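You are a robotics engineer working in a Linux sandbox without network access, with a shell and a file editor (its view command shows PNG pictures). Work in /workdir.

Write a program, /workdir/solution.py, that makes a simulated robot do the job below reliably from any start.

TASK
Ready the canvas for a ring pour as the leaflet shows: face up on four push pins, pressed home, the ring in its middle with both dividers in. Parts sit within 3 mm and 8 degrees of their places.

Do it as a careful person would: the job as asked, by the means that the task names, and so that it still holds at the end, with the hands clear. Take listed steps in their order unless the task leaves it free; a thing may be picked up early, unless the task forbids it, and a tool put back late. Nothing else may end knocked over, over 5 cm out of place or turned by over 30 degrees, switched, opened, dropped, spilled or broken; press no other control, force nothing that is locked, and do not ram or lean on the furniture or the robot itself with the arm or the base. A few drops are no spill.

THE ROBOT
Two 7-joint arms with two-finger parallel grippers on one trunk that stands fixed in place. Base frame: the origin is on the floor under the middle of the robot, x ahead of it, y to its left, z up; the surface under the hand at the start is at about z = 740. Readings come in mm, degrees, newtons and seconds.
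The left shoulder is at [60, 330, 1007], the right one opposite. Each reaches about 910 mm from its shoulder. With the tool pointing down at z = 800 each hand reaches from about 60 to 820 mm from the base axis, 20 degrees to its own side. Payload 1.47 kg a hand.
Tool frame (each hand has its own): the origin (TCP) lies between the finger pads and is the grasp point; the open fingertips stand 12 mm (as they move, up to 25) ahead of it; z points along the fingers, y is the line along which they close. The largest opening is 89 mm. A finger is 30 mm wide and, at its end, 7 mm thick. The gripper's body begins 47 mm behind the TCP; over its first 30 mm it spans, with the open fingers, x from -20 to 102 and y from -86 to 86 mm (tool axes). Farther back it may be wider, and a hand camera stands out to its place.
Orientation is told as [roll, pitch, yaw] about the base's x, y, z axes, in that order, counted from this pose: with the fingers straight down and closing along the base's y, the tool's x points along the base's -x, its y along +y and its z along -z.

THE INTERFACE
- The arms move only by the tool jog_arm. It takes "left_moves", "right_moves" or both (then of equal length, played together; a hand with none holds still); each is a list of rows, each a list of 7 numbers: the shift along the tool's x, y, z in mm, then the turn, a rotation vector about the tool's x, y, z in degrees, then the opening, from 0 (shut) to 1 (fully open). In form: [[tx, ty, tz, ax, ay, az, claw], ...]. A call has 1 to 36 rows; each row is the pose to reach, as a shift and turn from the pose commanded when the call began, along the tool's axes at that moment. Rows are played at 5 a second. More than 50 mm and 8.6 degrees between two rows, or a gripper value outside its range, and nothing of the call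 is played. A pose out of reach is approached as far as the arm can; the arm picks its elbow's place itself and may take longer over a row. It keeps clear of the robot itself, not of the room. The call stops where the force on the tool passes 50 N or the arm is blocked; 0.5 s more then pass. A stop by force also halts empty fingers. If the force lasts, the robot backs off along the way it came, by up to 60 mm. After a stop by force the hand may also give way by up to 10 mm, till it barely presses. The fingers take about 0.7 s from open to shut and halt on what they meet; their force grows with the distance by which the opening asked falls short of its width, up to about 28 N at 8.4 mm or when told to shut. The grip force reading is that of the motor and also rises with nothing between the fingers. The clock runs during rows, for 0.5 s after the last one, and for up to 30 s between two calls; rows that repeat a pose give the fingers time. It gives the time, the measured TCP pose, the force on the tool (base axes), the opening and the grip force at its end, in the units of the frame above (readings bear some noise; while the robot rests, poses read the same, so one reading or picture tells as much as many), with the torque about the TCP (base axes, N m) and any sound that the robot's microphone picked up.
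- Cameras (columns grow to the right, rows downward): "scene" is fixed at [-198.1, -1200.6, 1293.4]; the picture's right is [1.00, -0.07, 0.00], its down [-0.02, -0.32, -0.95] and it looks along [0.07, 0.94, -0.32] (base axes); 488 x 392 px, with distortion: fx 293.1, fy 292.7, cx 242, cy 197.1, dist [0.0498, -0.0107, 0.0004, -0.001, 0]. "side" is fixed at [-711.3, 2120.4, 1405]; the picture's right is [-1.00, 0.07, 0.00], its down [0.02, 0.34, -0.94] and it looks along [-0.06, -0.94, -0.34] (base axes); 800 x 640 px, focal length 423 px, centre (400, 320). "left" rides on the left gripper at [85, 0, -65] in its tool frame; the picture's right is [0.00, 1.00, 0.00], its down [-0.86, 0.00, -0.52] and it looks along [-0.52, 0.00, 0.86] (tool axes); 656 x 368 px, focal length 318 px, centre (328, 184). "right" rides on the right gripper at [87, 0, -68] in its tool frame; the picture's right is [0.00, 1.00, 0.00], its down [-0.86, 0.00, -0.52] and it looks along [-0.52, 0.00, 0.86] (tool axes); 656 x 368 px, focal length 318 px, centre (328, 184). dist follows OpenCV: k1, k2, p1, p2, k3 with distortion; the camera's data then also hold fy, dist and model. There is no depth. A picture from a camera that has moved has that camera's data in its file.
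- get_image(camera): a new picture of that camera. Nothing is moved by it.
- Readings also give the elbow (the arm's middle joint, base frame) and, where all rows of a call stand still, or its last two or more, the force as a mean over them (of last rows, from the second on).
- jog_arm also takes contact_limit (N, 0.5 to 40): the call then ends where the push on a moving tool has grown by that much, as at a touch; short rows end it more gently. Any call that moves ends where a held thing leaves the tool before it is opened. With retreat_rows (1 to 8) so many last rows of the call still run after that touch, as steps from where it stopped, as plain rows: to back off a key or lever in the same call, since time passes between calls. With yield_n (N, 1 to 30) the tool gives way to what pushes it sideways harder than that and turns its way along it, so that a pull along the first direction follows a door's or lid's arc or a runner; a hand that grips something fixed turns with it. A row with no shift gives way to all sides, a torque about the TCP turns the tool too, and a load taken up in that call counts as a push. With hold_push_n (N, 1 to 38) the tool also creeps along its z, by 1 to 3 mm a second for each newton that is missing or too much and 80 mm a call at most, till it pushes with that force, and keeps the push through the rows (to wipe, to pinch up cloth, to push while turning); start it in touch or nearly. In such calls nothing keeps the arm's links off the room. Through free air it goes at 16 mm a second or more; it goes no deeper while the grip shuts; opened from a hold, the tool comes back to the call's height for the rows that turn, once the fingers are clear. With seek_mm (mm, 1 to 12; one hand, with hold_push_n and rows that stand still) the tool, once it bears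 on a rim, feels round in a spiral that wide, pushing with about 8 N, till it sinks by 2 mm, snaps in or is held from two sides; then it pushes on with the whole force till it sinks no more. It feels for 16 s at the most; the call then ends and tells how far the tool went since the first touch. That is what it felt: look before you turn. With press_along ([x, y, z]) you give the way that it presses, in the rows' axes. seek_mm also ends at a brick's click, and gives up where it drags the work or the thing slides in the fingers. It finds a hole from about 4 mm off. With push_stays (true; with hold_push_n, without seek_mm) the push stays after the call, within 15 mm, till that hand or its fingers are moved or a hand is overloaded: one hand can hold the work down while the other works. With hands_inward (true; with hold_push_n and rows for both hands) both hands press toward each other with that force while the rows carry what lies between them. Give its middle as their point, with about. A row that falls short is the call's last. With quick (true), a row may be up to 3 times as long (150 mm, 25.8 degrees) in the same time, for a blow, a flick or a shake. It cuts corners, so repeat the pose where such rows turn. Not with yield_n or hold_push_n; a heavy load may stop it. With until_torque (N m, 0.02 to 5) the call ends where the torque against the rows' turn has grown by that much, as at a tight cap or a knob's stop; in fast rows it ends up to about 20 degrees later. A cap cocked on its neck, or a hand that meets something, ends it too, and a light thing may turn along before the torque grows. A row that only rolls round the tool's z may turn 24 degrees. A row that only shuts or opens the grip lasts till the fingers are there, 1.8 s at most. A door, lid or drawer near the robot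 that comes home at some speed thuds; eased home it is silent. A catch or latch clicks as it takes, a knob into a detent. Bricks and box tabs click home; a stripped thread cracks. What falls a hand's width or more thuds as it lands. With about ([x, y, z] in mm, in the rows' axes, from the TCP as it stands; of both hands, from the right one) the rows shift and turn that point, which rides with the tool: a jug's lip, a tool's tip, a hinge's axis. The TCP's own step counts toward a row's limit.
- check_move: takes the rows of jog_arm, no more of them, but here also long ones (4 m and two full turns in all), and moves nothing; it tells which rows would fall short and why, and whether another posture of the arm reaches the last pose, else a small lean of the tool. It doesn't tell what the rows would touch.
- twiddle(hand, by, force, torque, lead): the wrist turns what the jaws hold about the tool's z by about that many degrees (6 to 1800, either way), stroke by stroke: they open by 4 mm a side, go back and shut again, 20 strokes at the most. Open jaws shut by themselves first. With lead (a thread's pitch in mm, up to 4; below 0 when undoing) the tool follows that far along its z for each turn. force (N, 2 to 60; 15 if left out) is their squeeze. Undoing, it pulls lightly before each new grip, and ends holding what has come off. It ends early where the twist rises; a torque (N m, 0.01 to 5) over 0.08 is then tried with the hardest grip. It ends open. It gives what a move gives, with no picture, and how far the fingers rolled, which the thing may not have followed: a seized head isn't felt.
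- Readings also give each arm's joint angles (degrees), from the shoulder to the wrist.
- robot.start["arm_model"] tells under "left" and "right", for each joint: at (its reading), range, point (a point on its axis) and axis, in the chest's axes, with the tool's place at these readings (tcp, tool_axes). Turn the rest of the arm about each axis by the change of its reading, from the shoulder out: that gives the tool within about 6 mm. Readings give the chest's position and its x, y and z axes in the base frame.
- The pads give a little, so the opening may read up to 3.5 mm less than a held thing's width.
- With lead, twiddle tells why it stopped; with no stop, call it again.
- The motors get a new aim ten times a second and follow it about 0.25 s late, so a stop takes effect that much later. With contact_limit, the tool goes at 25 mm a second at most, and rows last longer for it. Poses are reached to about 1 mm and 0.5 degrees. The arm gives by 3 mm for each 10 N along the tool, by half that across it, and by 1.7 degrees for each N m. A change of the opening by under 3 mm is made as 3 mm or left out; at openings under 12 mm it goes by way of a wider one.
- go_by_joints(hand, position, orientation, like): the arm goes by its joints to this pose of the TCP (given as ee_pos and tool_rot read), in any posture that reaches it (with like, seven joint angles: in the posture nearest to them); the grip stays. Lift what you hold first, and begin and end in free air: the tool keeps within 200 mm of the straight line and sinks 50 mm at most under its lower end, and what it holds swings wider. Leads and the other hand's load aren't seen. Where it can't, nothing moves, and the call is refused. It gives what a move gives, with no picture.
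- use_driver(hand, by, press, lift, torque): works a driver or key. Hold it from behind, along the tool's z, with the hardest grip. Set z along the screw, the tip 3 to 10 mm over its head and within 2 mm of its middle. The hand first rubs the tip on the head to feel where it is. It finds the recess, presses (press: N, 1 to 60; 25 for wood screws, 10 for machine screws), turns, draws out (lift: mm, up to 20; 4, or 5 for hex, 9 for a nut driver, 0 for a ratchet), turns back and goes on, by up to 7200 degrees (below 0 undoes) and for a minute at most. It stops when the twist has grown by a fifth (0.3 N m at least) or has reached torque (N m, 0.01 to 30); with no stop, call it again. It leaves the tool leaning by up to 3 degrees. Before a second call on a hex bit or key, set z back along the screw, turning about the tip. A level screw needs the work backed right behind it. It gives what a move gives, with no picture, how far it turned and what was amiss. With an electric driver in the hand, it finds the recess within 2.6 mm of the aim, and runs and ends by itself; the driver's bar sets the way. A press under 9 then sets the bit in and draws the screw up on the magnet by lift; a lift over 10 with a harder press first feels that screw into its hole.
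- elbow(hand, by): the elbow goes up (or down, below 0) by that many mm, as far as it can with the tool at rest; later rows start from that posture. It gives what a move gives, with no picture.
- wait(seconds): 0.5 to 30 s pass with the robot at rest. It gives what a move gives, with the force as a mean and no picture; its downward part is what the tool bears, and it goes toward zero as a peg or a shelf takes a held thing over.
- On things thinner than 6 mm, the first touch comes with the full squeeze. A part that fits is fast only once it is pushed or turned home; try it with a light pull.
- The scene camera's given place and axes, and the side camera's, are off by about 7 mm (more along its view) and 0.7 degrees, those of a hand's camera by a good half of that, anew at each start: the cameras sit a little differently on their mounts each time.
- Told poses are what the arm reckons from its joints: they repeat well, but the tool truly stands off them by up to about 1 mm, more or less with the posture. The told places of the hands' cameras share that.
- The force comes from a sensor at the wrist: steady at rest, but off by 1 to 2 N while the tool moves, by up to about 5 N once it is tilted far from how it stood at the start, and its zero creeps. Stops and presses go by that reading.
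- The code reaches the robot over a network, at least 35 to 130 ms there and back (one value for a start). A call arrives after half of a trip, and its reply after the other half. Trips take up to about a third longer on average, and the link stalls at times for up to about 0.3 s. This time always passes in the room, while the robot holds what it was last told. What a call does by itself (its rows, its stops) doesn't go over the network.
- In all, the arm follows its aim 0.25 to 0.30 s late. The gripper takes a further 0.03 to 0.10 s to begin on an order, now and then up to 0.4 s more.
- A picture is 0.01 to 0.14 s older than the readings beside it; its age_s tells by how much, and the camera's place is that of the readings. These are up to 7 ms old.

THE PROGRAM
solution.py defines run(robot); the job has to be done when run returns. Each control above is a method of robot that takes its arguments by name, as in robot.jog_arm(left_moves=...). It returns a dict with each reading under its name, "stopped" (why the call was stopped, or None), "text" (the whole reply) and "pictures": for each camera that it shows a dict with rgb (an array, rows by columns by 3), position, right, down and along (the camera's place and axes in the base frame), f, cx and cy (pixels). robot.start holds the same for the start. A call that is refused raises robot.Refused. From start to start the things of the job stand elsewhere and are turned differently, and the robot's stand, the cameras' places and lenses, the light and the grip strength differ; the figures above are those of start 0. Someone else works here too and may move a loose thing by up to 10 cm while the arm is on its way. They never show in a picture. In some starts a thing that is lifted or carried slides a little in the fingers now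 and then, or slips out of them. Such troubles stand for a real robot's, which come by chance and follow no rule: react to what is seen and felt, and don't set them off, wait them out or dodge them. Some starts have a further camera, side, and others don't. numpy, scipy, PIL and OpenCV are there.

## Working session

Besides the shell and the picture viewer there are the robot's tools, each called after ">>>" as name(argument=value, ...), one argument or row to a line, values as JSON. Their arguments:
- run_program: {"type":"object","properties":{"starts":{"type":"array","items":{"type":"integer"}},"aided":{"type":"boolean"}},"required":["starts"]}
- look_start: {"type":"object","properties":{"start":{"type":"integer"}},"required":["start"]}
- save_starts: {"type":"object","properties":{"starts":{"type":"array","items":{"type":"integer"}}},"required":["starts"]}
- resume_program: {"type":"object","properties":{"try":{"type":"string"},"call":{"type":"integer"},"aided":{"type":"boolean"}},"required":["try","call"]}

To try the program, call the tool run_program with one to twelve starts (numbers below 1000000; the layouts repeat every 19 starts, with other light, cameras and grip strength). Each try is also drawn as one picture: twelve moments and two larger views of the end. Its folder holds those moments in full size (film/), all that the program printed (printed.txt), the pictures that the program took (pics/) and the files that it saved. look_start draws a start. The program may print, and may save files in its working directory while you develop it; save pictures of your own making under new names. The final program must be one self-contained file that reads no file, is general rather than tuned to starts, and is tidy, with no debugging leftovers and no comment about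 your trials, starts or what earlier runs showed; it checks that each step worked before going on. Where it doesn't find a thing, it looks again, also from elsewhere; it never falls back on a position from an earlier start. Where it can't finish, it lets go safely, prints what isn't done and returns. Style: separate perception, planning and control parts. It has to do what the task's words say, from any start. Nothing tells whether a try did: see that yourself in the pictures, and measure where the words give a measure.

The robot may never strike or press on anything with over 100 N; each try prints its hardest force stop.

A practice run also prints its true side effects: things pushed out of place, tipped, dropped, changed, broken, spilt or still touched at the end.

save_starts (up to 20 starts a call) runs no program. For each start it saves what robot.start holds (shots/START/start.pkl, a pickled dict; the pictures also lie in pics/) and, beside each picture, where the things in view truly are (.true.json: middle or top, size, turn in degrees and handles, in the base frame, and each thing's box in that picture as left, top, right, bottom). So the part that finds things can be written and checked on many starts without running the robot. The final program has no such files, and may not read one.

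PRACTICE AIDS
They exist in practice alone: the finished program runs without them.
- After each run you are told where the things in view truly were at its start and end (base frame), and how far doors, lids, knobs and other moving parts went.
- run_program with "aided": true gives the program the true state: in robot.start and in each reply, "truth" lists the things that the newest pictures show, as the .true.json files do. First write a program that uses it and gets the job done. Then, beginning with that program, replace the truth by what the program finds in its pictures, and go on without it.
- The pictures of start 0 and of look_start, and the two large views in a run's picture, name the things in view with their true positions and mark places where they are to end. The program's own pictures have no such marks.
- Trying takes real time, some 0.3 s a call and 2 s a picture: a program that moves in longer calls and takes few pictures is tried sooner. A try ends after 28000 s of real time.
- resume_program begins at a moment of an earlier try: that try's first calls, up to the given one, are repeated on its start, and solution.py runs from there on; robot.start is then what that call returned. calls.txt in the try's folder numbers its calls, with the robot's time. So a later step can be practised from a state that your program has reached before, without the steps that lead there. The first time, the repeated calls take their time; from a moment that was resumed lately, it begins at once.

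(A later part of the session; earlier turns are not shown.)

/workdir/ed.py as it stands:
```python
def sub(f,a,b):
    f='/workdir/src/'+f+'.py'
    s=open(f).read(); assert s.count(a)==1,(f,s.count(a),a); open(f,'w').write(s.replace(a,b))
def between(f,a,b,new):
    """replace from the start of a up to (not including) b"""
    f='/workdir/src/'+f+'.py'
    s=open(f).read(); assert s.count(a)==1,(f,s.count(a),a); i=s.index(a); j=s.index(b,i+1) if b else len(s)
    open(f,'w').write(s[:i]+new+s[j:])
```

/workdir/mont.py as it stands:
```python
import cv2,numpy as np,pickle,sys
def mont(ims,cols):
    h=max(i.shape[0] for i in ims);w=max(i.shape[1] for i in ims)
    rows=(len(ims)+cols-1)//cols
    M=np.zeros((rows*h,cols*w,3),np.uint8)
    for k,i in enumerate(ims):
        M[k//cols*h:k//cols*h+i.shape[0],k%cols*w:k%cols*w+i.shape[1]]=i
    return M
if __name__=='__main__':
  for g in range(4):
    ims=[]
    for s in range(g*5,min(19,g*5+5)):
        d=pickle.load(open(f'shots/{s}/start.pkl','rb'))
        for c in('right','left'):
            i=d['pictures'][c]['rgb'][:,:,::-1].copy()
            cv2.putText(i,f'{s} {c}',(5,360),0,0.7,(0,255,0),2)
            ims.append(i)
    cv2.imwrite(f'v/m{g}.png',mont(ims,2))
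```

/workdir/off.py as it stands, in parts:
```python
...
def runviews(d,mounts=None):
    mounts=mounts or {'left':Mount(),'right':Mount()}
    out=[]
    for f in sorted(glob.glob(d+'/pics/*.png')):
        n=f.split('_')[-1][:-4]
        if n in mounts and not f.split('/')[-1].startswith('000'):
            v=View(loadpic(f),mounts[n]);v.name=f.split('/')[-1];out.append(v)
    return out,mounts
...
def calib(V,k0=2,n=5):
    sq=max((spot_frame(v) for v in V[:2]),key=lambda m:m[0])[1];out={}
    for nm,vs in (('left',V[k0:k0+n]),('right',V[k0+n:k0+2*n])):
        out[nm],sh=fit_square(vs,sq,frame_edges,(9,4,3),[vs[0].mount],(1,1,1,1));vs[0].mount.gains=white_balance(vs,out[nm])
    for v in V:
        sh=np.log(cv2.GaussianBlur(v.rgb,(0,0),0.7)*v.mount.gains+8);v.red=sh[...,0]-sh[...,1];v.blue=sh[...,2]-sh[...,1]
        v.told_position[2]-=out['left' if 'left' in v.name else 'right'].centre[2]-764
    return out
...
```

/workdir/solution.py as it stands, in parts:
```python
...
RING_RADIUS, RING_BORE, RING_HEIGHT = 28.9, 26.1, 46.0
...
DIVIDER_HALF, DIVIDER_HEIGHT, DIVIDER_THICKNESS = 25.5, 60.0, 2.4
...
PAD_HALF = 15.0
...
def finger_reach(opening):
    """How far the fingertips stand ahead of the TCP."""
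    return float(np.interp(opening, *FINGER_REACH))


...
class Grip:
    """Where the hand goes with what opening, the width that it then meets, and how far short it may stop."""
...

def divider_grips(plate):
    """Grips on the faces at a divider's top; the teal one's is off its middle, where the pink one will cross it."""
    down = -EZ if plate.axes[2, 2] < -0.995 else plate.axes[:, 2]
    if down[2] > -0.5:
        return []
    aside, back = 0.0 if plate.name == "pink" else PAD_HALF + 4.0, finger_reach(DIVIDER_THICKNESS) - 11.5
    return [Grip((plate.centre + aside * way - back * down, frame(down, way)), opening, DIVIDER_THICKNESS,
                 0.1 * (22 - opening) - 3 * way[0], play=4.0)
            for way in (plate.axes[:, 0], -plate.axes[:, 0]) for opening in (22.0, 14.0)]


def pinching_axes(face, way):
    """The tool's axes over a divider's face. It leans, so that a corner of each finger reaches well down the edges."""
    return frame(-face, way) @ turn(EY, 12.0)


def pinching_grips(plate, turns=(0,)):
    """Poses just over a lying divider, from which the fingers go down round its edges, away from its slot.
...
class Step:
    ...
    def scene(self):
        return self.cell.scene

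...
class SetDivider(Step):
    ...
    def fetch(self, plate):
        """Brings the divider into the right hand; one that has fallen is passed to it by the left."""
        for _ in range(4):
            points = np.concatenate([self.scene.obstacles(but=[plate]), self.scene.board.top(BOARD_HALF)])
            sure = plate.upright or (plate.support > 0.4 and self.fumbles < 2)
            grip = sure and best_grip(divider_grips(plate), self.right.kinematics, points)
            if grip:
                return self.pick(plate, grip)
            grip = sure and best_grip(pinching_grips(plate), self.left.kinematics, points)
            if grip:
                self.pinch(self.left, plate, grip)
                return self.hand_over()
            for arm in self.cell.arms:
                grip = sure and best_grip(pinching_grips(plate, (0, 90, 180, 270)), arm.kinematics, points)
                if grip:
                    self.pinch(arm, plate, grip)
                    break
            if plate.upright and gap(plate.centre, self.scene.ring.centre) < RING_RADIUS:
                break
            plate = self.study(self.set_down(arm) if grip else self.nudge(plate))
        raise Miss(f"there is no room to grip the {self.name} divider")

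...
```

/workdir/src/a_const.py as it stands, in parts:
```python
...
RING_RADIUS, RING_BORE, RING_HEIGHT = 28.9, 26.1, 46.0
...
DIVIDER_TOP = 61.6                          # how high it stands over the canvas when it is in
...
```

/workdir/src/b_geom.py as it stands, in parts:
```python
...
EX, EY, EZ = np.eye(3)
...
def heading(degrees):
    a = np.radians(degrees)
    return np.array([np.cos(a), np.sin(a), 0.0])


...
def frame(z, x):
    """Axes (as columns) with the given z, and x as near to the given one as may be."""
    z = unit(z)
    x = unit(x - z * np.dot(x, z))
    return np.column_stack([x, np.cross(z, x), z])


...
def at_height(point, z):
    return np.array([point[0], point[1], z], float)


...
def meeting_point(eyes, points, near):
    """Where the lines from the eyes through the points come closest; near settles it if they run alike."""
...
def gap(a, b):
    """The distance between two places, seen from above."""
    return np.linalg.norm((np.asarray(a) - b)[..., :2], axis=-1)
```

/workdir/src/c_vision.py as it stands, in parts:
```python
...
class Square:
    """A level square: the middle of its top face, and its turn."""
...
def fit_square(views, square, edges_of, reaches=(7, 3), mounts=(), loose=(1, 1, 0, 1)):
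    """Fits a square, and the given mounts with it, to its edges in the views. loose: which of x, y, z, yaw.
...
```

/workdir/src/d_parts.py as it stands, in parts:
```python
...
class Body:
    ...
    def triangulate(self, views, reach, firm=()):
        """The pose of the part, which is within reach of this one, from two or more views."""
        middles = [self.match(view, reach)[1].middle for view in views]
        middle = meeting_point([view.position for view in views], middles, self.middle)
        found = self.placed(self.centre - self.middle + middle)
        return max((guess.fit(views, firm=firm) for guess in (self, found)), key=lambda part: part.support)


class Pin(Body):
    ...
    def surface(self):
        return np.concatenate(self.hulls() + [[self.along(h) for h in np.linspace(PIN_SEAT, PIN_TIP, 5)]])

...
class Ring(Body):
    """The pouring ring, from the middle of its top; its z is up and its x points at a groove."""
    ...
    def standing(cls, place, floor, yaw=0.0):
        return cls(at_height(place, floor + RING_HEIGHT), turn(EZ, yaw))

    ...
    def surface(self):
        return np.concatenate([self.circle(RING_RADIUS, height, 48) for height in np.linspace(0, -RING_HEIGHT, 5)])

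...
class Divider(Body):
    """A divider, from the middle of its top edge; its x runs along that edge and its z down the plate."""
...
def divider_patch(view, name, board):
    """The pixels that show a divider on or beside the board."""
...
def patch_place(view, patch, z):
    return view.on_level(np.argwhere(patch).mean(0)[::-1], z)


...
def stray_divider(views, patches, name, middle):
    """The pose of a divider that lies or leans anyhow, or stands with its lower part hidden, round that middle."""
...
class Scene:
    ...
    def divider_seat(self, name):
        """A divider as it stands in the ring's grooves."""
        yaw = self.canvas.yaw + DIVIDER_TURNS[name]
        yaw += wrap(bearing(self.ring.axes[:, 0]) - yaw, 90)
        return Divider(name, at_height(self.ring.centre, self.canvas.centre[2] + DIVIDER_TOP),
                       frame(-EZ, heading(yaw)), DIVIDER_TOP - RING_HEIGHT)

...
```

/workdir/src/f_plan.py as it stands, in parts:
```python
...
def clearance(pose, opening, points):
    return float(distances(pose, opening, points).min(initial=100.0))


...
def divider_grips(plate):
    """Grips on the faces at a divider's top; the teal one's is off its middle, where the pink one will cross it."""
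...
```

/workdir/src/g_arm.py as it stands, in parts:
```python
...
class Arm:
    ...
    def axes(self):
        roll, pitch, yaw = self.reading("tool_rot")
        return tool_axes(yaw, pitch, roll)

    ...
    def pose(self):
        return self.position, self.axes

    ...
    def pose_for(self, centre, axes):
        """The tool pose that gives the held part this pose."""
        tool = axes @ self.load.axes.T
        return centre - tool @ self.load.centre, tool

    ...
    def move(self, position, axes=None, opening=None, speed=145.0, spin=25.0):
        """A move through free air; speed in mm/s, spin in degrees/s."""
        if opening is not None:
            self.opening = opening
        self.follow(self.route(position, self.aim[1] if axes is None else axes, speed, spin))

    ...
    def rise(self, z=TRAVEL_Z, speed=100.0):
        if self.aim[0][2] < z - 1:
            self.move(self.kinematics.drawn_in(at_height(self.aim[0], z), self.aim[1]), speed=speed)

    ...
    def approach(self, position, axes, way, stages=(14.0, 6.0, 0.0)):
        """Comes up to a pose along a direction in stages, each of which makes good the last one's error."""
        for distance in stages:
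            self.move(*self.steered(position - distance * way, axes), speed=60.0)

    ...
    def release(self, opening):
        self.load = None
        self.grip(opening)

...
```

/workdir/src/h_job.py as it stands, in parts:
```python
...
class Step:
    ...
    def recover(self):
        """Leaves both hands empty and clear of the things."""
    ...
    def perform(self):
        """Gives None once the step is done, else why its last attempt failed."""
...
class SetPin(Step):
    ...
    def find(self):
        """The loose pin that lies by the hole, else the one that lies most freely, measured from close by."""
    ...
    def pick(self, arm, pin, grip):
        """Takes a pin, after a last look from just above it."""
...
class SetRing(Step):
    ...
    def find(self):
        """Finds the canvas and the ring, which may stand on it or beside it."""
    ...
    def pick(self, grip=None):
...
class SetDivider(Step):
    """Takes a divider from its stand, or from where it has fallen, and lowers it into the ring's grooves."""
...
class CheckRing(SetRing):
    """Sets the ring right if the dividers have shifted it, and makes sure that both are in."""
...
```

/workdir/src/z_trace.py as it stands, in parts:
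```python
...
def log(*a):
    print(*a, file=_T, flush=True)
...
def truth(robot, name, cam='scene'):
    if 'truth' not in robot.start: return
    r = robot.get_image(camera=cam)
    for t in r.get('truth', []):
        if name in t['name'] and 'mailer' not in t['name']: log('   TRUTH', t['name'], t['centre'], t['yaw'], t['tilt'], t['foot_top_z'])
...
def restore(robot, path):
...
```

View /workdir/runs/041_start86/film.png

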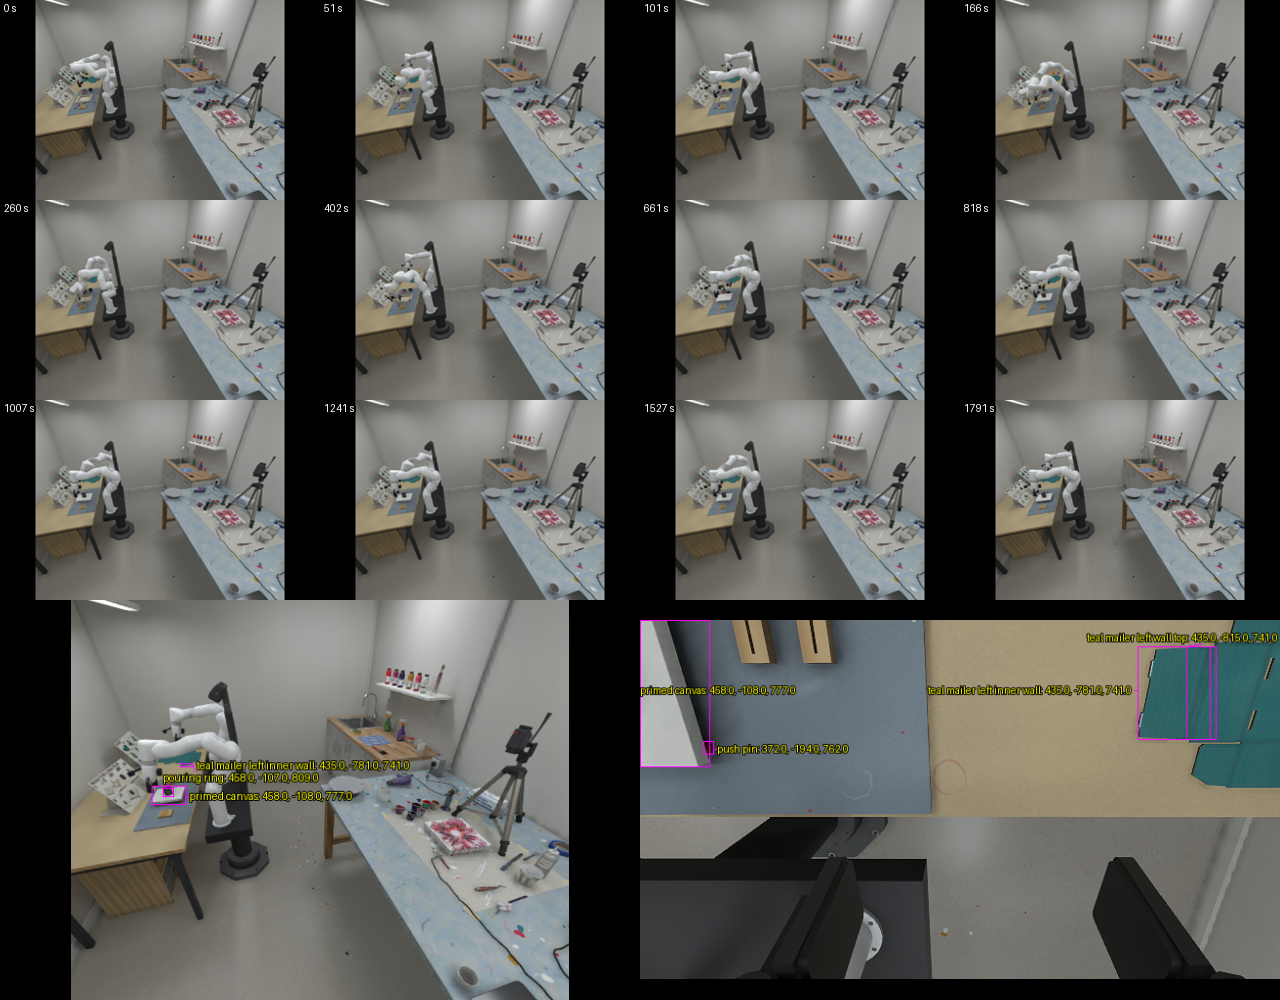

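```bash
cd /workdir && cp solution.py final_v2.py; for s in 84 86 87 90 91; do echo == $s; grep -n -i -E "left the tool|thud|slip" runs/041_start$s/calls.txt | cut -c1-220 | head -12; done; sed -n 1,5p runs/041_start86/calls.txt | cut -c1-200; ls runs/041_start86/pics | tail -30 | tr '\n' ' '
```

```text
== 84
== 86
== 87
== 90
== 91
1 1.5 s jog_arm
2 3.3 s jog_arm
3 9.3 s jog_arm
4 11.9 s jog_arm
5 13.0 s wait
945_right.json 945_right.png 949_right.json 949_right.png 953_right.json 953_right.png 956_right.json 956_right.png 959_right.json 959_right.png 962_right.json 962_right.png 965_right.json 965_right.png 968_right.json 968_right.png 972_right.json 972_right.png 975_right.json 975_right.png 979_right.json 979_right.png 987_right.json 987_right.png 991_right.json 991_right.png 994_right.json 994_right.png 998_right.json 998_right.png 
```

```bash
cd /workdir && ls runs/041_start86/pics/*.png | sed 's/.*\///' | sort -n | tr '\n' ' ' | cut -c1-3000; echo; awk '$2>740' runs/041_start86/calls.txt | grep get_image | awk '{printf "%s:%s ",$1,$2}'; cat off.py
```

```text
000_left.png 000_right.png 000_scene.png 000_side.png 007_left.png 012_right.png 019_left.png 023_left.png 027_left.png 031_left.png 035_left.png 041_right.png 045_right.png 049_right.png 053_right.png 057_right.png 063_left.png 068_right.png 073_left.png 077_left.png 081_left.png 088_left.png 103_left.png 105_right.png 120_right.png 122_left.png 154_left.png 158_left.png 161_left.png 167_left.png 182_left.png 184_right.png 198_right.png 200_left.png 227_left.png 231_left.png 234_left.png 239_left.png 253_left.png 255_right.png 269_right.png 271_left.png 296_left.png 299_left.png 303_left.png 309_left.png 325_left.png 328_left.png 334_left.png 348_left.png 350_right.png 363_right.png 365_left.png 386_right.png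 388_right.png 394_right.png 423_right.png 426_right.png 429_right.png 432_right.png 435_right.png 441_right.png 457_right.png 460_right.png 464_right.png 468_right.png 473_right.png 494_right.png 497_right.png 502_right.png 522_right.png 525_right.png 529_right.png 532_right.png 535_right.png 552_right.png 554_left.png 573_right.png 576_right.png 580_right.png 583_right.png 586_right.png 591_right.png 611_right.png 614_right.png 634_right.png 638_right.png 641_right.png 645_right.png 649_right.png 652_right.png 655_right.png 658_right.png 661_right.png 664_right.png 668_right.png 672_right.png 676_right.png 684_right.png 687_right.png 690_right.png 694_right.png 701_right.png 704_right.png 707_right.png 710_right.png 713_right.png 716_right.png 720_right.png 723_right.png 727_right.png 735_right.png 739_right.png 742_right.png 746_right.png 750_right.png 753_right.png 756_right.png 759_right.png 762_right.png 765_right.png 769_right.png 772_right.png 777_right.png 787_right.png 790_right.png 793_right.png 797_right.png 801_right.png 804_right.png 807_right.png 810_right.png 813_right.png 817_right.png 821_right.png 824_right.png 828_right.png 836_right.png 839_right.png 842_right.png 846_right.png 853_right.png 856_right.png 859_right.png 862_right.png 865_right.png 868_right.png 872_right.png 875_right.png 879_right.png 887_right.png 890_right.png 893_right.png 898_right.png 902_right.png 905_right.png 908_right.png 911_right.png 914_right.png 917_right.png 921_right.png 924_right.png 928_right.png 938_right.png 941_right.png 945_right.png 949_right.png 953_right.png 956_right.png 959_right.png 962_right.png 965_right.png 968_right.png 972_right.png 975_right.png 979_right.png 987_right.png 991_right.png 994_right.png 998_right.png 1004_right.png 1007_right.png 1010_right.png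 1013_right.png 1016_right.png 1019_right.png 1023_right.png 1026_right.png 1030_right.png 1038_right.png 1042_right.png 1045_right.png 1049_right.png 1053_right.png 1056_right.png 1059_right.png 1062_right.png 1065_right.png 1068_right.png 1072_right.png 1075_right.png 1079_right.png 1088_right.png 1092_right.png 1096_right.png 1107_right.png 1110_right.png 1113_right.png 1117_right.png 1121_right.png 1124_right.png 1127_right.png 1130_right.png 1133_right.png 1136_ri

471:741.4 474:745.7 478:750.9 481:755.2 484:761.0 500:787.0 502:788.2 520:818.8 523:823.0 527:828.3 530:832.5 533:838.3 538:844.8 557:868.0 560:872.1 580:904.4 583:907.6 586:913.1 590:922.9 594:929.9 597:933.1 600:936.0 603:939.6 606:942.5 609:946.7 613:951.7 616:957.5 620:967.2 628:981.5 631:984.8 634:990.4 638:1000.1 644:1008.2 647:1011.6 650:1014.5 653:1018.3 656:1021.1 659:1025.6 663:1030.6 666:1036.2 670:1045.9 678:1060.1 681:1063.4 684:1069.0 688:1078.8 692:1085.9 695:1089.1 698:1092.0 701:1095.7 704:1098.5 707:1102.7 711:1107.7 714:1113.3 718:1123.2 728:1137.6 731:1140.8 734:1146.4 738:1156.2 742:1163.3 745:1166.5 748:1169.4 751:1173.0 754:1175.9 757:1180.1 761:1185.1 764:1190.7 768:1200.4 776:1214.6 779:1217.8 782:1223.4 786:1233.1 792:1241.2 795:1244.3 798:1247.2 801:1250.9 804:1253.8 807:1257.9 811:1263.0 814:1268.6 818:1278.3 826:1292.4 829:1295.8 832:1301.4 836:1311.3 840:1318.3 843:1321.4 846:1324.3 849:1327.9 852:1330.9 855:1335.0 859:1340.0 862:1345.7 866:1355.4 876:1369.8 879:1373.1 882:1378.7 886:1388.5 890:1395.7 893:1398.9 896:1401.7 899:1405.4 902:1408.3 905:1412.4 909:1417.5 912:1423.1 916:1432.8 924:1447.0 927:1450.3 930:1455.8 934:1465.6 940:1473.7 943:1476.9 946:1479.8 949:1483.5 952:1486.3 955:1490.5 959:1495.6 962:1501.1 966:1511.0 974:1525.2 977:1528.5 980:1534.0 984:1543.8 988:1550.9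 991:1554.1 994:1557.0 997:1560.6 1000:1563.5 1003:1567.6 1007:1572.7 1010:1578.3 1014:1588.0 1023:1604.5 1026:1610.1 1030:1619.9 1041:1635.7 1044:1639.0 1047:1644.6 1051:1654.3 1055:1661.7 1058:1664.9 1061:1667.8 1064:1671.4 1067:1674.4 1070:1678.6 1074:1683.7 1077:1689.2 1081:1699.0 1089:1713.2 1092:1716.5 1095:1722.1 1099:1731.9 1105:1740.0 1108:1743.4 1111:1746.3 1114:1750.1 1117:1753.0 1120:1757.1 1124:1762.2 1127:1767.8 1131:1777.6 import json,glob,os,sys,time
for f in ['a_head','a_const','b_geom','c_vision','d_parts','d_ring','e_kin','f_plan']:
    if os.path.exists(f'/workdir/src/{f}.py'): exec(compile(open(f'/workdir/src/{f}.py').read(),f,'exec'))
from mont import mont
def log(*a): pass
np.set_printoptions(suppress=True,linewidth=200,precision=2)
def loadpic(f):
    c=json.load(open(f.replace('.png','.json')));c['rgb']=cv2.imread(f)[:,:,::-1].copy();return c
def runviews(d,mounts=None):
    mounts=mounts or {'left':Mount(),'right':Mount()}
    out=[]
    for f in sorted(glob.glob(d+'/pics/*.png')):
        n=f.split('_')[-1][:-4]
        if n in mounts and not f.split('/')[-1].startswith('000'):
            v=View(loadpic(f),mounts[n]);v.name=f.split('/')[-1];out.append(v)
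    return out,mounts
def bgr(v): return np.ascontiguousarray(v.rgb[:,:,::-1]).astype(np.uint8)
def calib(V,k0=2,n=5):
    sq=max((spot_frame(v) for v in V[:2]),key=lambda m:m[0])[1];out={}
    for nm,vs in (('left',V[k0:k0+n]),('right',V[k0+n:k0+2*n])):
        out[nm],sh=fit_square(vs,sq,frame_edges,(9,4,3),[vs[0].mount],(1,1,1,1));vs[0].mount.gains=white_balance(vs,out[nm])
    for v in V:
        sh=np.log(cv2.GaussianBlur(v.rgb,(0,0),0.7)*v.mount.gains+8);v.red=sh[...,0]-sh[...,1];v.blue=sh[...,2]-sh[...,1]
        v.told_position[2]-=out['left' if 'left' in v.name else 'right'].centre[2]-764
    return out
def drawpin(v,pin,sc=5,size=45):
    c=np.round(v.project(pin.middle)).astype(int)-size
    im=cv2.warpAffine(bgr(v),np.float32([[sc,0,-sc*c[0]],[0,sc,-sc*c[1]]]),(int(2*size*sc),)*2,flags=cv2.INTER_CUBIC)
    im=(255*(im/255.)**.7).astype(np.uint8)
    pts,f,n,g=pin.edges(v,2)
    for p in v.project(pin.outline(v.position)[0]): cv2.circle(im,tuple(np.round((p-c)*sc).astype(int)),1,(0,255,0),-1)
    for p in f[g]: cv2.circle(im,tuple(np.round((p-c)*sc).astype(int)),1,(255,255,0),-1)
    if isinstance(pin,Pin): cv2.circle(im,tuple(np.round((v.project(pin.along(PIN_TIP))-c)*sc).astype(int)),3,(0,255,255),1)
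    return im
def truths(s):
    T={}
    for f in glob.glob(f'shots/{s}/pics/*.true.json'):
        for t in json.load(open(f))['things']:T[t['name']]=t
    return T
import pickle
def calviews(d):
    c=pickle.load(open(d+'/cal.pkl','rb'));M={};O={}
    for n,(off,err,g) in zip(('left','right'),c[:2]):
        M[n]=Mount();M[n].error=err;M[n].gains=g;O[n]=off
    V={}
    for f in sorted(glob.glob(d+'/pics/*.png')):
        k,n=f.split('/')[-1][:-4].split('_')
        if n in M and int(k): V[int(k)]=View(loadpic(f),M[n],O[n])
    return V,Square(c[2],c[3])
```

```bash
cd /workdir && cat > t60.py <<'E'
import cv2,numpy as np,sys
d='runs/041_start86/pics/'
ims=[]
for k in sys.argv[1:]:
    im=cv2.imread(d+k+'.png'); im=im[20:330,148:508]
    im=cv2.resize(im,None,fx=1.15,fy=1.15); cv2.putText(im,k,(4,16),0,0.6,(0,255,255),2); ims.append(im)
while len(ims)%4: ims.append(ims[0]*0)
cv2.imwrite('v/a.png',np.vstack([np.hstack(ims[i:i+4]) for i in range(0,len(ims),4)]))
E
python t60.py 586_right 591_right 611_right 614_right 634_right 638_right 641_right 645_right 649_right 655_right 658_right 661_right; sed -n 540,600p runs/041_start86/calls.txt | tr '\n' '|'
```

```text
540 846.6 s jog_arm|541 849.8 s jog_arm|542 851.4 s jog_arm|543 852.2 s jog_arm|544 853.0 s jog_arm|545 853.8 s jog_arm|546 855.1 s jog_arm|547 856.1 s jog_arm|548 857.1 s jog_arm|549 858.1 s jog_arm|550 859.1 s jog_arm|551 860.1 s jog_arm|552 861.7 s jog_arm|553 863.3 s jog_arm|554 864.8 s jog_arm|555 866.8 s jog_arm|556 867.9 s wait|557 868.0 s get_image|558 871.0 s jog_arm|559 872.0 s wait|560 872.1 s get_image|561 875.2 s jog_arm|562 876.4 s jog_arm|563 877.2 s jog_arm|564 878.0 s jog_arm|565 880.0 s jog_arm|566 881.8 s jog_arm|567 883.2 s jog_arm|568 884.6 s jog_arm|569 888.0 s jog_arm|570 890.0 s jog_arm|571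 891.7 s jog_arm|572 893.2 s wait|573 895.0 s jog_arm|574 896.4 s jog_arm|575 898.2 s jog_arm|576 899.8 s jog_arm|577 901.2 s jog_arm|578 903.2 s jog_arm|579 904.3 s wait|580 904.4 s get_image|581 906.4 s jog_arm|582 907.5 s wait|583 907.6 s get_image|584 912.0 s jog_arm|585 913.1 s wait|586 913.1 s get_image|587 919.1 s jog_arm|588 921.7 s jog_arm|589 922.8 s wait|590 922.9 s get_image|591 924.4 s jog_arm|592 928.8 s jog_arm|593 929.9 s wait|594 929.9 s get_image|595 931.9 s jog_arm|596 933.0 s wait|597 933.1 s get_image|598 934.8 s jog_arm|599 935.9 s wait|600 936.0 s get_image|
```

View /workdir/v/a.png

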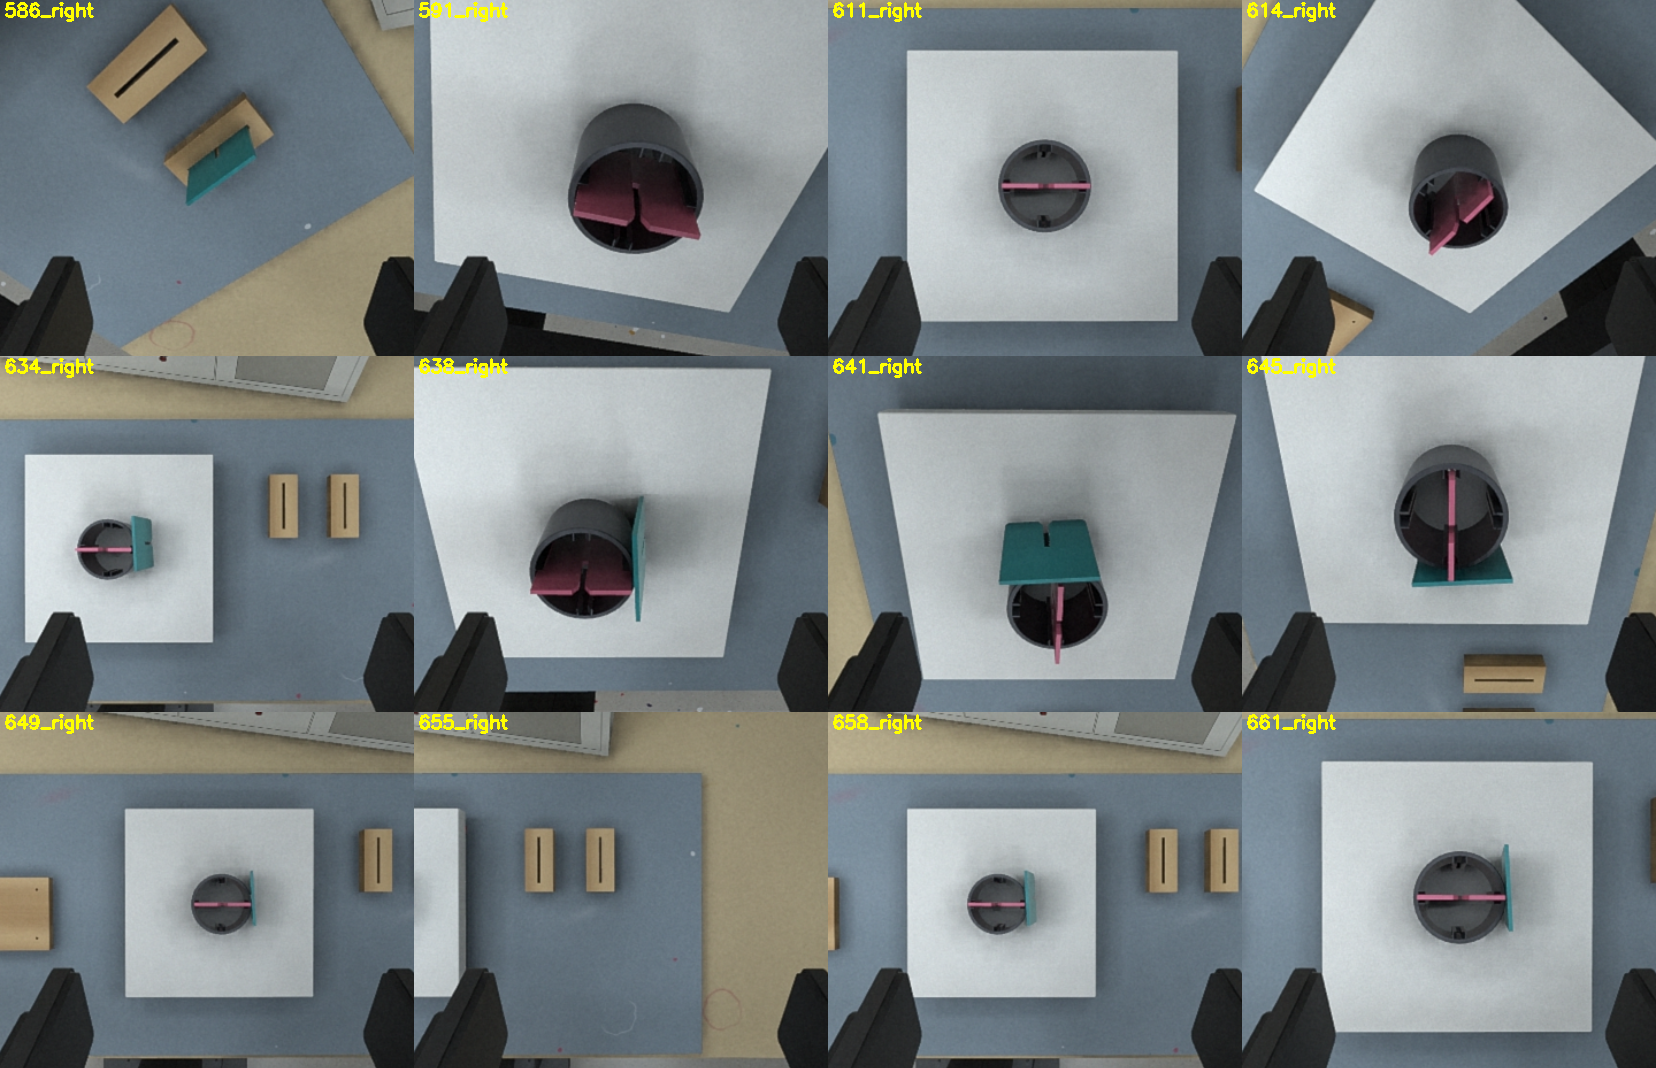

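```bash
cd /workdir && cat > t61.py <<'E'
from off import *
V,M=runviews('runs/041_start86')
V.sort(key=lambda v:int(v.name.split('_')[0]))
sq=calib(V)
D={int(v.name.split('_')[0]):v for v in V}
c,sh=fit_square([D[661],D[664]],Square([458,-108,786],0),face_edges,(8,4,3));print(c.centre,c.yaw,sh)
ring=Ring.standing(c.centre,786).triangulate([D[661],D[664]],8,firm=(2,3,4));print(ring.centre,ring.support)
board=Square([444,-101,746],0)
for ks in ((638,641,645),(668,672,676)):
    vs=[D[k] for k in ks];ps=[divider_patch(v,'teal',board) for v in vs]
    spot=np.array([464,-139,816.])
    mid=meeting_point([v.position for v in vs],[patch_place(v,p,816) for v,p in zip(vs,ps)],spot)
    pl=stray_divider(vs,ps,'teal',mid);print(pl.bare,pl.centre,pl.middle,pl.axes[:,2],pl.support,pl.upright,gap(pl.centre,ring.centre))
    pink=Divider('pink',at_height(ring.centre,786+DIVIDER_TOP),frame(-EZ,heading(-90)),DIVIDER_TOP-RING_HEIGHT)
    for g in divider_grips(pl):
        print(g.opening,g.pose[0],[round(min(clearance(g.pose,o,p.surface()) for o in (g.opening,g.width)),1) for p in (ring,pink)])
E
python t61.py
```

```text
[ 458.33 -108.2   786.  ] -0.288944410326156 0.8888888888888888
[ 458.25 -108.37  831.27] 0.6508409649077648
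40.0 [ 463.7  -136.56  845.84] [ 463.68 -138.27  825.92] [-0.   -0.09 -1.  ] 0.7615490139237892 True 28.707478903201917
22.0 [ 482.68 -135.71  858.85] [2.4, 8.7]
14.0 [ 482.68 -135.71  858.85] [2.5, 8.8]
22.0 [ 444.72 -137.4   859.04] [2.4, 0.0]
14.0 [ 444.72 -137.4   859.04] [2.5, 0.0]
40.0 [ 463.55 -136.7   845.92] [ 463.63 -139.23  826.08] [ 0.   -0.13 -0.99] 0.8750365872946733 True 28.816550043750944
22.0 [ 482.47 -134.15  858.88] [0.4, 8.4]
14.0 [ 482.47 -134.15  858.88] [1.1, 8.6]
22.0 [ 444.51 -135.93  858.95] [0.3, 0.0]
14.0 [ 444.51 -135.93  858.95] [0.9, 0.0]
```

```bash
cd /workdir && cat > e51.py <<'E'
from ed import *
between('f_plan','def divider_grips(plate):','def pinching_axes','''def divider_grips(plate):
    """Grips on the faces at a divider's top; the teal one's is off its middle, where the pink one will cross it.

    One that leans but little may be taken from straight above, so that the fingers right it.
    """
    slope, aside = plate.axes[:, 2], 0.0 if plate.name == "pink" else PAD_HALF + 4.0
    holds = [(slope, np.zeros(3))] if -0.995 < slope[2] < -0.5 else []
    if slope[2] < -0.93:
        holds.append((-EZ, 18 * at_height(slope, 0)))
    return [Grip((plate.centre + shift + aside * way + (depth - finger_reach(DIVIDER_THICKNESS)) * down, frame(down, way)),
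                 opening + 2 * np.linalg.norm(shift), DIVIDER_THICKNESS,
                 0.1 * (22 - opening) - 3 * way[0] + 2.5 * (11.5 - depth), play=depth / 2.9)
            for down, shift in holds for way in (plate.axes[:, 0], -plate.axes[:, 0])
            for opening in (22.0, 14.0) for depth in (11.5, 8.0)]


''')
sub('f_plan','''    return [Grip((plate.centre + shift + aside * way + (depth - finger_reach(DIVIDER_THICKNESS)) * down, frame(down, way)),
''','''    reach = finger_reach(DIVIDER_THICKNESS)
    return [Grip((plate.centre + shift + aside * way + (depth - reach) * down, frame(down, way)),
''')
sub('h_job','if plate.upright and gap(plate.centre, self.scene.ring.centre) < RING_RADIUS:','if plate.upright and gap(plate.middle, self.scene.ring.centre) < RING_RADIUS / 2:')
E
python e51.py; python t61.py | tail -18; cat rs.sh mk.sh mkc.sh x1.py; cat src/z_trace.py; ls *.py | tr '\n' ' '; head -c 1500 runs/039*/solution.py | head -0; ls runs | grep 039
```

```text
17.079810756939825 [ 444.7  -138.94  862.54] [5.9, 0.0]
40.0 [ 463.55 -136.7   845.92] [ 463.63 -139.23  826.08] [ 0.   -0.13 -0.99] 0.8750365872946733 True 28.816550043750944
22.0 [ 482.47 -134.15  858.88] [0.4, 8.4]
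22.0 [ 482.46 -133.7   862.35] [3.9, 8.4]
14.0 [ 482.47 -134.15  858.88] [1.1, 8.6]
14.0 [ 482.46 -133.7   862.35] [4.4, 8.6]
22.0 [ 444.51 -135.93  858.95] [0.3, 0.0]
22.0 [ 444.5  -135.49  862.42] [3.8, 0.0]
14.0 [ 444.51 -135.93  858.95] [0.9, 0.0]
14.0 [ 444.5  -135.49  862.42] [4.4, 0.0]
26.555611052384393 [ 482.6  -138.08  858.99] [2.6, 8.4]
26.555611052384393 [ 482.6  -138.08  862.49] [6.1, 8.4]
18.555611052384393 [ 482.6  -138.08  858.99] [2.4, 8.6]
18.555611052384393 [ 482.6  -138.08  862.49] [5.9, 8.6]
26.555611052384393 [ 444.65 -139.86  859.05] [2.5, 0.0]
26.555611052384393 [ 444.65 -139.86  862.55] [6.0, 0.0]
18.555611052384393 [ 444.65 -139.86  859.05] [2.3, 0.0]
18.555611052384393 [ 444.65 -139.86  862.55] [5.8, 0.0]
#!/bin/bash
# rs.sh RUN k : recover and go on from step k (to step $3)
cat > x3.py <<F


def run(robot):
    cell=restore(robot,'/workdir/runs/$1/ck_$2.pkl'); cell.scene.checked=False
    for a in cell.arms: a.kinematics.limits[3,0]=20; a.load=None
    steps=[Survey(cell)]+[SetPin(cell,c) for c in Scene.CORNERS]+[TurnCanvas(cell),SetRing(cell),SetDivider(cell,"pink"),SetDivider(cell,"teal"),CheckRing(cell)]
    steps[$2].recover()
    for step in steps[$2:${3:-$2}+1]:
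        why=step.perform()
        if why: print('not done',step.what,why); break
    log('END');truth(robot,'')
F
./mk.sh src/h_job.py x3.py
#!/bin/bash
cat src/a_head.py src/a_const.py src/b_geom.py src/c_vision.py src/d_parts.py src/e_kin.py src/f_plan.py src/g_arm.py src/z_trace.py "$@" > solution.py
python -c "import ast;ast.parse(open('solution.py').read())"
#!/bin/bash
# mkc.sh "rates dict" budget seed
sed "s/#CHAOS/chaos(cell,$1,$2,${3:-0})/" x1.py > xc.py; ./mk.sh src/h_job.py xc.py
def run(robot):
    cell=Cell(robot)
    #CHAOS
    steps=[Survey(cell)]+[SetPin(cell,c) for c in Scene.CORNERS]+[TurnCanvas(cell),SetRing(cell),SetDivider(cell,"pink"),SetDivider(cell,"teal"),CheckRing(cell)]
    for k,step in enumerate(steps):
        if k: checkpoint(cell,k)
        why=step.perform()
        if why: print('not done',step.what,why); log('NOT DONE',step.what,why); break
    else: checkpoint(cell,len(steps))
    cell.withdraw()
    log('END');truth(robot,'')
import pickle, sys, types
np.set_printoptions(suppress=True, linewidth=200, precision=2)
_T = open('trace.txt', 'w')
def log(*a):
    print(*a, file=_T, flush=True)
def trace(arm, rows, options):
    r = arm.reply
    extra = [l for l in r['text'].split('\n') if not l.startswith(('left', 'right', 'chest', 'time_s'))]
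    log(f"  [{r['time_s']:.1f}] {arm.name[0]} n{len(rows)} {options or ''} at", r[arm.name + '_ee_pos'], r[arm.name + '_tool_rot'], 'F', r[arm.name + '_ft_force'], 'T', r[arm.name + '_wrist_torque'],
          'w', r[arm.name + '_grip_width'], r[arm.name + '_grasp_force'], 'q', [int(v) for v in r[arm.name + '_joint angles']], 'lag', arm.position-arm.aim[0] if not rows else '', ' | '.join(extra))
def truth(robot, name, cam='scene'):
    if 'truth' not in robot.start: return
    r = robot.get_image(camera=cam)
    for t in r.get('truth', []):
        if name in t['name'] and 'mailer' not in t['name']: log('   TRUTH', t['name'], t['centre'], t['yaw'], t['tilt'], t['foot_top_z'])
def _mod():
    m = types.ModuleType(Cell.__module__); m.__dict__.update(Cell.__init__.__globals__); sys.modules[Cell.__module__] = m
def checkpoint(cell, name):
    _mod(); keep = [(a.robot, a.reply) for a in cell.arms]
    cell.left.rest(); t = cell.left.reply['time_s']
    for a in cell.arms: a.robot = a.reply = None
    pickle.dump(cell, open(f'ck_{name}.pkl', 'wb'))
    for a, (r, p) in zip(cell.arms, keep): a.robot, a.reply = r, p
    log('CHECKPOINT', name, t)
def restore(robot, path):
    _mod(); cell = pickle.load(open(path, 'rb'))
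    for a in cell.arms: a.robot, a.reply = robot, robot.start
    cell.left.other, cell.right.other = cell.right, cell.left
    cell.scene.__dict__.setdefault('checked', True)
    for a in cell.arms:
        if np.linalg.norm(a.aim[0]-a.position)>5: a.aim=a.pose; a.opening=a.width
    pickle.dump([(a.offset,a.mount.error,a.mount.gains) for a in cell.arms]+[cell.scene.canvas.centre,cell.scene.canvas.yaw],open('cal.pkl','wb'))
    return cell

class Chaos:
    def __init__(self, robot, cell, rates, budget, seed=0):
        self.r, self.cell, self.rates, self.budget = robot, cell, rates, dict.fromkeys(rates, budget)
        self.rng = np.random.default_rng([seed, int(abs(robot.start['left_ee_pos'][0]) * 10), int(abs(robot.start['right_ee_pos'][1]) * 10)])
    def __getattr__(self, k): return getattr(self.r, k)
    def jog_arm(self, **kw):
        arm = self.cell.left if 'left_moves' in kw else self.cell.right
        key = arm.name + '_moves'; rows = kw[key]
        kind = getattr(arm.load, 'name', type(arm.load).__name__)
        if self.budget.get(kind, 0) > 0 and arm.other.load is None and len(kw) == 1 and np.abs(rows[-1][:6]).max() > 0.5 and len(rows) > 2:
            hits = np.flatnonzero(self.rng.random(len(rows)) < self.rates[kind])
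            if len(hits):
                self.budget[kind] -= 1
                claw = min(1.0, (arm.width + 8) / 89)
                rows = [list(r) for r in (rows + [rows[-1]] * 3)[:hits[0] + 3]][:36]
                for r in rows[hits[0]:]: r[6] = claw
                reply = dict(self.r.jog_arm(**{key: rows}))
                reply['stopped'] = f"({arm.name} hand): the held thing left the tool"
                arm.opening = claw * 89
                log('CHAOS', kind, arm.name, reply[arm.name + '_ee_pos'], reply[arm.name + '_tool_rot'])
                return reply
        return self.r.jog_arm(**kw)
def chaos(cell, rates, budget, seed=0):
    c = Chaos(cell.left.robot, cell, rates, budget, seed)
    for a in cell.arms: a.robot = c

def missed(step, trouble):
    import traceback
    if not isinstance(trouble, Miss): log('BUG', traceback.format_exc()); print('BUG', repr(trouble))
    log("MISS", trouble)
    if 'truth' in step.left.robot.start: step.left.rest(1.0); truth(step.left.robot, '')
crop.py e1.py e10.py e11.py e12.py e13.py e2.py e3.py e4.py e5.py e50.py e51.py e6.py e7.py e8.py e9.py ed.py final_v1.py final_v2.py kin.py lib0.py lint.py mkf.py mont.py mp.py off.py ortho.py sm.py solution.py t1.py t10.py t11.py t12.py t13.py t14.py t15.py t16.py t16b.py t17.py t18.py t19.py t2.py t20.py t21.py t22.py t23.py t24.py t25.py t26.py t27.py t28.py t29.py t3.py t30.py t4.py t5.py t6.py t60.py t61.py t7.py t8.py t9.py tab.py x0.py x1.py x2.py x3.py xc.py xr.py 039_start59
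```

```bash
cd /workdir && cat > x4.py <<'E'


def run(robot):
    cell=restore(robot,'/workdir/runs/040_start78/ck_8.pkl'); cell.scene.checked=False
    for a in cell.arms: a.load=None
    scene,arm=cell.scene,cell.right
    step=SetDivider(cell,'teal'); step.recover()
    for b,t in ((-90,7),(-80,13),(-100,18),(-60,24),(-90,31),(-140,10),(90,15)):
        step=SetDivider(cell,'teal')
        if 'teal' in scene.fitted:
            plate=scene.divider_seat('teal'); scene.fitted.remove('teal'); scene.dividers['teal']=plate
            grip=min(divider_grips(plate),key=lambda g:g.cost)
        else:
            plate=step.find(); grip=min(divider_grips(plate),key=lambda g:g.cost)
        step.pick(plate,grip); arm.rise(935)
        h=heading(b); z=np.sin(np.radians(t))*h-np.cos(np.radians(t))*EZ
        bottom=at_height(scene.ring.centre,788.5)+(RING_RADIUS+3+46*np.tan(np.radians(t)))*h
        x=np.cross(EZ,h); x=x if x[0]>=0 else -x
        p,ax=arm.pose_for(bottom-60*z,frame(z,x))
        arm.move(at_height(p,935),ax); arm.approach(p,ax,-EZ); arm.release(14.0); arm.shift(-45*z,speed=40.0)
        log('TEST',b,t); truth(robot,'teal')
        step.recover()
        why=step.perform() or CheckRing(cell).perform()
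        log('RESULT',b,t,why,cell.left.reply['time_s']); truth(robot,'')
        if why: print('not done',b,t,why); break
    log('END');truth(robot,'')
E
./mk.sh src/h_job.py x4.py; grep CHECKPOINT runs/040_start78/trace.txt | tail -3; T=$(grep "CHECKPOINT 8" runs/040_start78/trace.txt | awk '{print $3}'); grep " $T s" runs/040_start78/calls.txt
```

```text
CHECKPOINT 8 827.9
CHECKPOINT 9 906.7
CHECKPOINT 10 942.9
507 827.9 s wait
```

>>> resume_program(
  try="040_start78",
  call=507,
  aided=true,
)

```text
start 78: the program ran to its end; ended at 2247 s after 859 calls; force stops 0; side effects: none; picture: runs/042_start78/film.png
truly, at the start (base frame, mm): primed canvas middle [472.0, 40.0, 755.0], turned -90.0 degrees; pouring ring middle [364.0, -225.0, 769.0], turned 98.0 degrees; pink divider middle [513.0, -150.0, 776.0], turned 0.0 degrees; teal divider middle [513.0, -220.0, 776.0], turned 0.0 degrees; push pin middle [535.0, 197.0, 755.0], turned 20.0 degrees; push pin middle [433.0, 385.0, 755.0], turned 95.0 degrees; push pin middle [294.0, 116.0, 755.0], turned 167.0 degrees; push pin middle [340.0, 59.0, 755.0], turned -112.0 degrees; canvas work board middle [450.0, 40.0, 751.0], turned -90.0 degrees; leaflet middle [757.0, 36.0, 873.0], turned -81.0 degrees
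truly, at the end (base frame, mm): primed canvas middle [469.0, 35.0, 777.0], turned -91.0 degrees; pouring ring middle [468.0, 35.0, 809.0], turned 88.0 degrees; pink divider middle [468.0, 35.0, 817.0], turned -92.0 degrees; teal divider middle [469.0, 35.0, 817.0], turned -2.0 degrees; push pin middle [384.0, 123.0, 762.0], turned 79.0 degrees; push pin middle [381.0, -50.0, 762.0], turned 105.0 degrees; push pin middle [553.0, -52.0, 762.0], turned 79.0 degrees; canvas work board middle [450.0, 40.0, 751.0], turned -90.0 degrees; leaflet middle [757.0, 36.0, 873.0], turned -81.0 degrees
truly, parts that move: teal mailer left inner wall turns from 90 (shut) to 0 (open) degrees: 0 at the start, 0 to 0 on the way, 0 at the end; teal mailer left wall top turns from 90 (shut) to 0 (open) degrees: 0 at the start, 0 to 0 on the way, 0 at the end; teal mailer left outer wall turns from 90 (shut) to 0 (open) degrees: -0 at the start, -0 to -0 on the way, -0 at the end
```

```bash
cd /workdir && grep -E "^TEST|^RESULT|^MISS|^stray|TRUTH teal|^BUG" runs/042_start78/trace.txt | cut -c1-150
```

```text
TEST -90 7
   TRUTH teal divider [467.0, 3.0, 816.0] 0.0 8 [786.0, 846.0]
stray 40.0 [467.22   4.55 825.93] [-0.01 -0.99  0.15] [-0.   -0.15 -0.99] 0.9078460468874064
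stray 40.0 [466.94   4.8  825.36] [-0.   -0.99  0.15] [ 0.   -0.15 -0.99] 0.9305227557874423
RESULT -90 7 None 1068.9
   TRUTH teal divider [467.0, 35.0, 818.0] -1.0 0 [788.0, 848.0]
TEST -80 13
   TRUTH teal divider [474.0, 3.0, 815.0] 10.0 18 [786.0, 844.0]
stray 40.0 [473.56   6.28 825.14] [ 0.16 -0.94  0.29] [ 0.05 -0.29 -0.96] 0.7496094108773554
RESULT -80 13 None 1229.7
   TRUTH teal divider [467.0, 36.0, 818.0] -1.0 0 [788.0, 848.0]
TEST -100 18
   TRUTH teal divider [463.0, 3.0, 814.0] -10.0 26 [786.0, 841.0]
stray 40.0 [464.12   7.38 822.34] [-0.16 -0.89  0.43] [-0.08 -0.42 -0.9 ] 0.9145571549639522
MISS there was nothing to slide
   TRUTH teal divider [464.0, 9.0, 810.0] -10.0 39 [786.0, 834.0]
stray 60.0 [465.67  13.62 809.84] [-0.15 -0.75  0.64] [-0.13 -0.63 -0.77] 0.9089714785349459
RESULT -100 18 None 1494.6
   TRUTH teal divider [466.0, 35.0, 817.0] 179.0 0 [787.0, 847.0]
TEST -60 24
   TRUTH teal divider [488.0, 4.0, 813.0] -150.0 28 [786.0, 840.0]
stray 60.0 [487.62   3.63 812.72] [ 0.43 -0.77  0.47] [ 0.23 -0.41 -0.88] 0.740878677076205
stray 60.0 [525.45 -23.7  786.77] [0. 0. 1.] [-1.    0.03  0.  ] 0.8815712394941433
RESULT -60 24 None 1765.8
   TRUTH teal divider [467.0, 35.0, 817.0] -1.0 0 [787.0, 847.0]
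TEST -90 31
   TRUTH teal divider [470.0, -5.0, 812.0] 1.0 32 [786.0, 838.0]
stray 60.0 [470.29  -4.84 811.63] [ 0.01 -0.85  0.53] [-0.   -0.53 -0.85] 0.6817046678826998
RESULT -90 31 None 1956.5
   TRUTH teal divider [466.0, 35.0, 817.0] 178.0 1 [787.0, 848.0]
TEST -140 10
   TRUTH teal divider [448.0, 15.0, 815.0] 130.0 20 [786.0, 843.0]
stray 40.0 [450.83  17.84 824.21] [-0.72 -0.6   0.35] [-0.28 -0.22 -0.94] 0.8992351687858933
RESULT -140 10 None 2122.2
   TRUTH teal divider [468.0, 37.0, 817.0] -1.0 0 [787.0, 847.0]
TEST 90 15
   TRUTH teal divider [469.0, 71.0, 815.0] 0.0 20 [786.0, 843.0]
stray 40.0 [469.41  67.54 824.22] [0.01 0.94 0.33] [ 0.01  0.33 -0.94] 0.7850431166009533
RESULT 90 15 None 2246.6
   TRUTH teal divider [469.0, 35.0, 817.0] -2.0 0 [787.0, 847.0]
   TRUTH teal divider [469.0, 35.0, 817.0] -2.0 0 [787.0, 847.0]
```

```bash
cd /workdir && cp -r src src_bak6 && ./mkc.sh "dict(Pin=1\/250,Body=1\/110,Ring=1\/30,pink=1\/35,teal=1\/35)" 2 5 && grep -n "chaos(cell" solution.py | tail -1
```

```text
2569:    chaos(cell,dict(Pin=1/250,Body=1/110,Ring=1/30,pink=1/35,teal=1/35),2,5)
```

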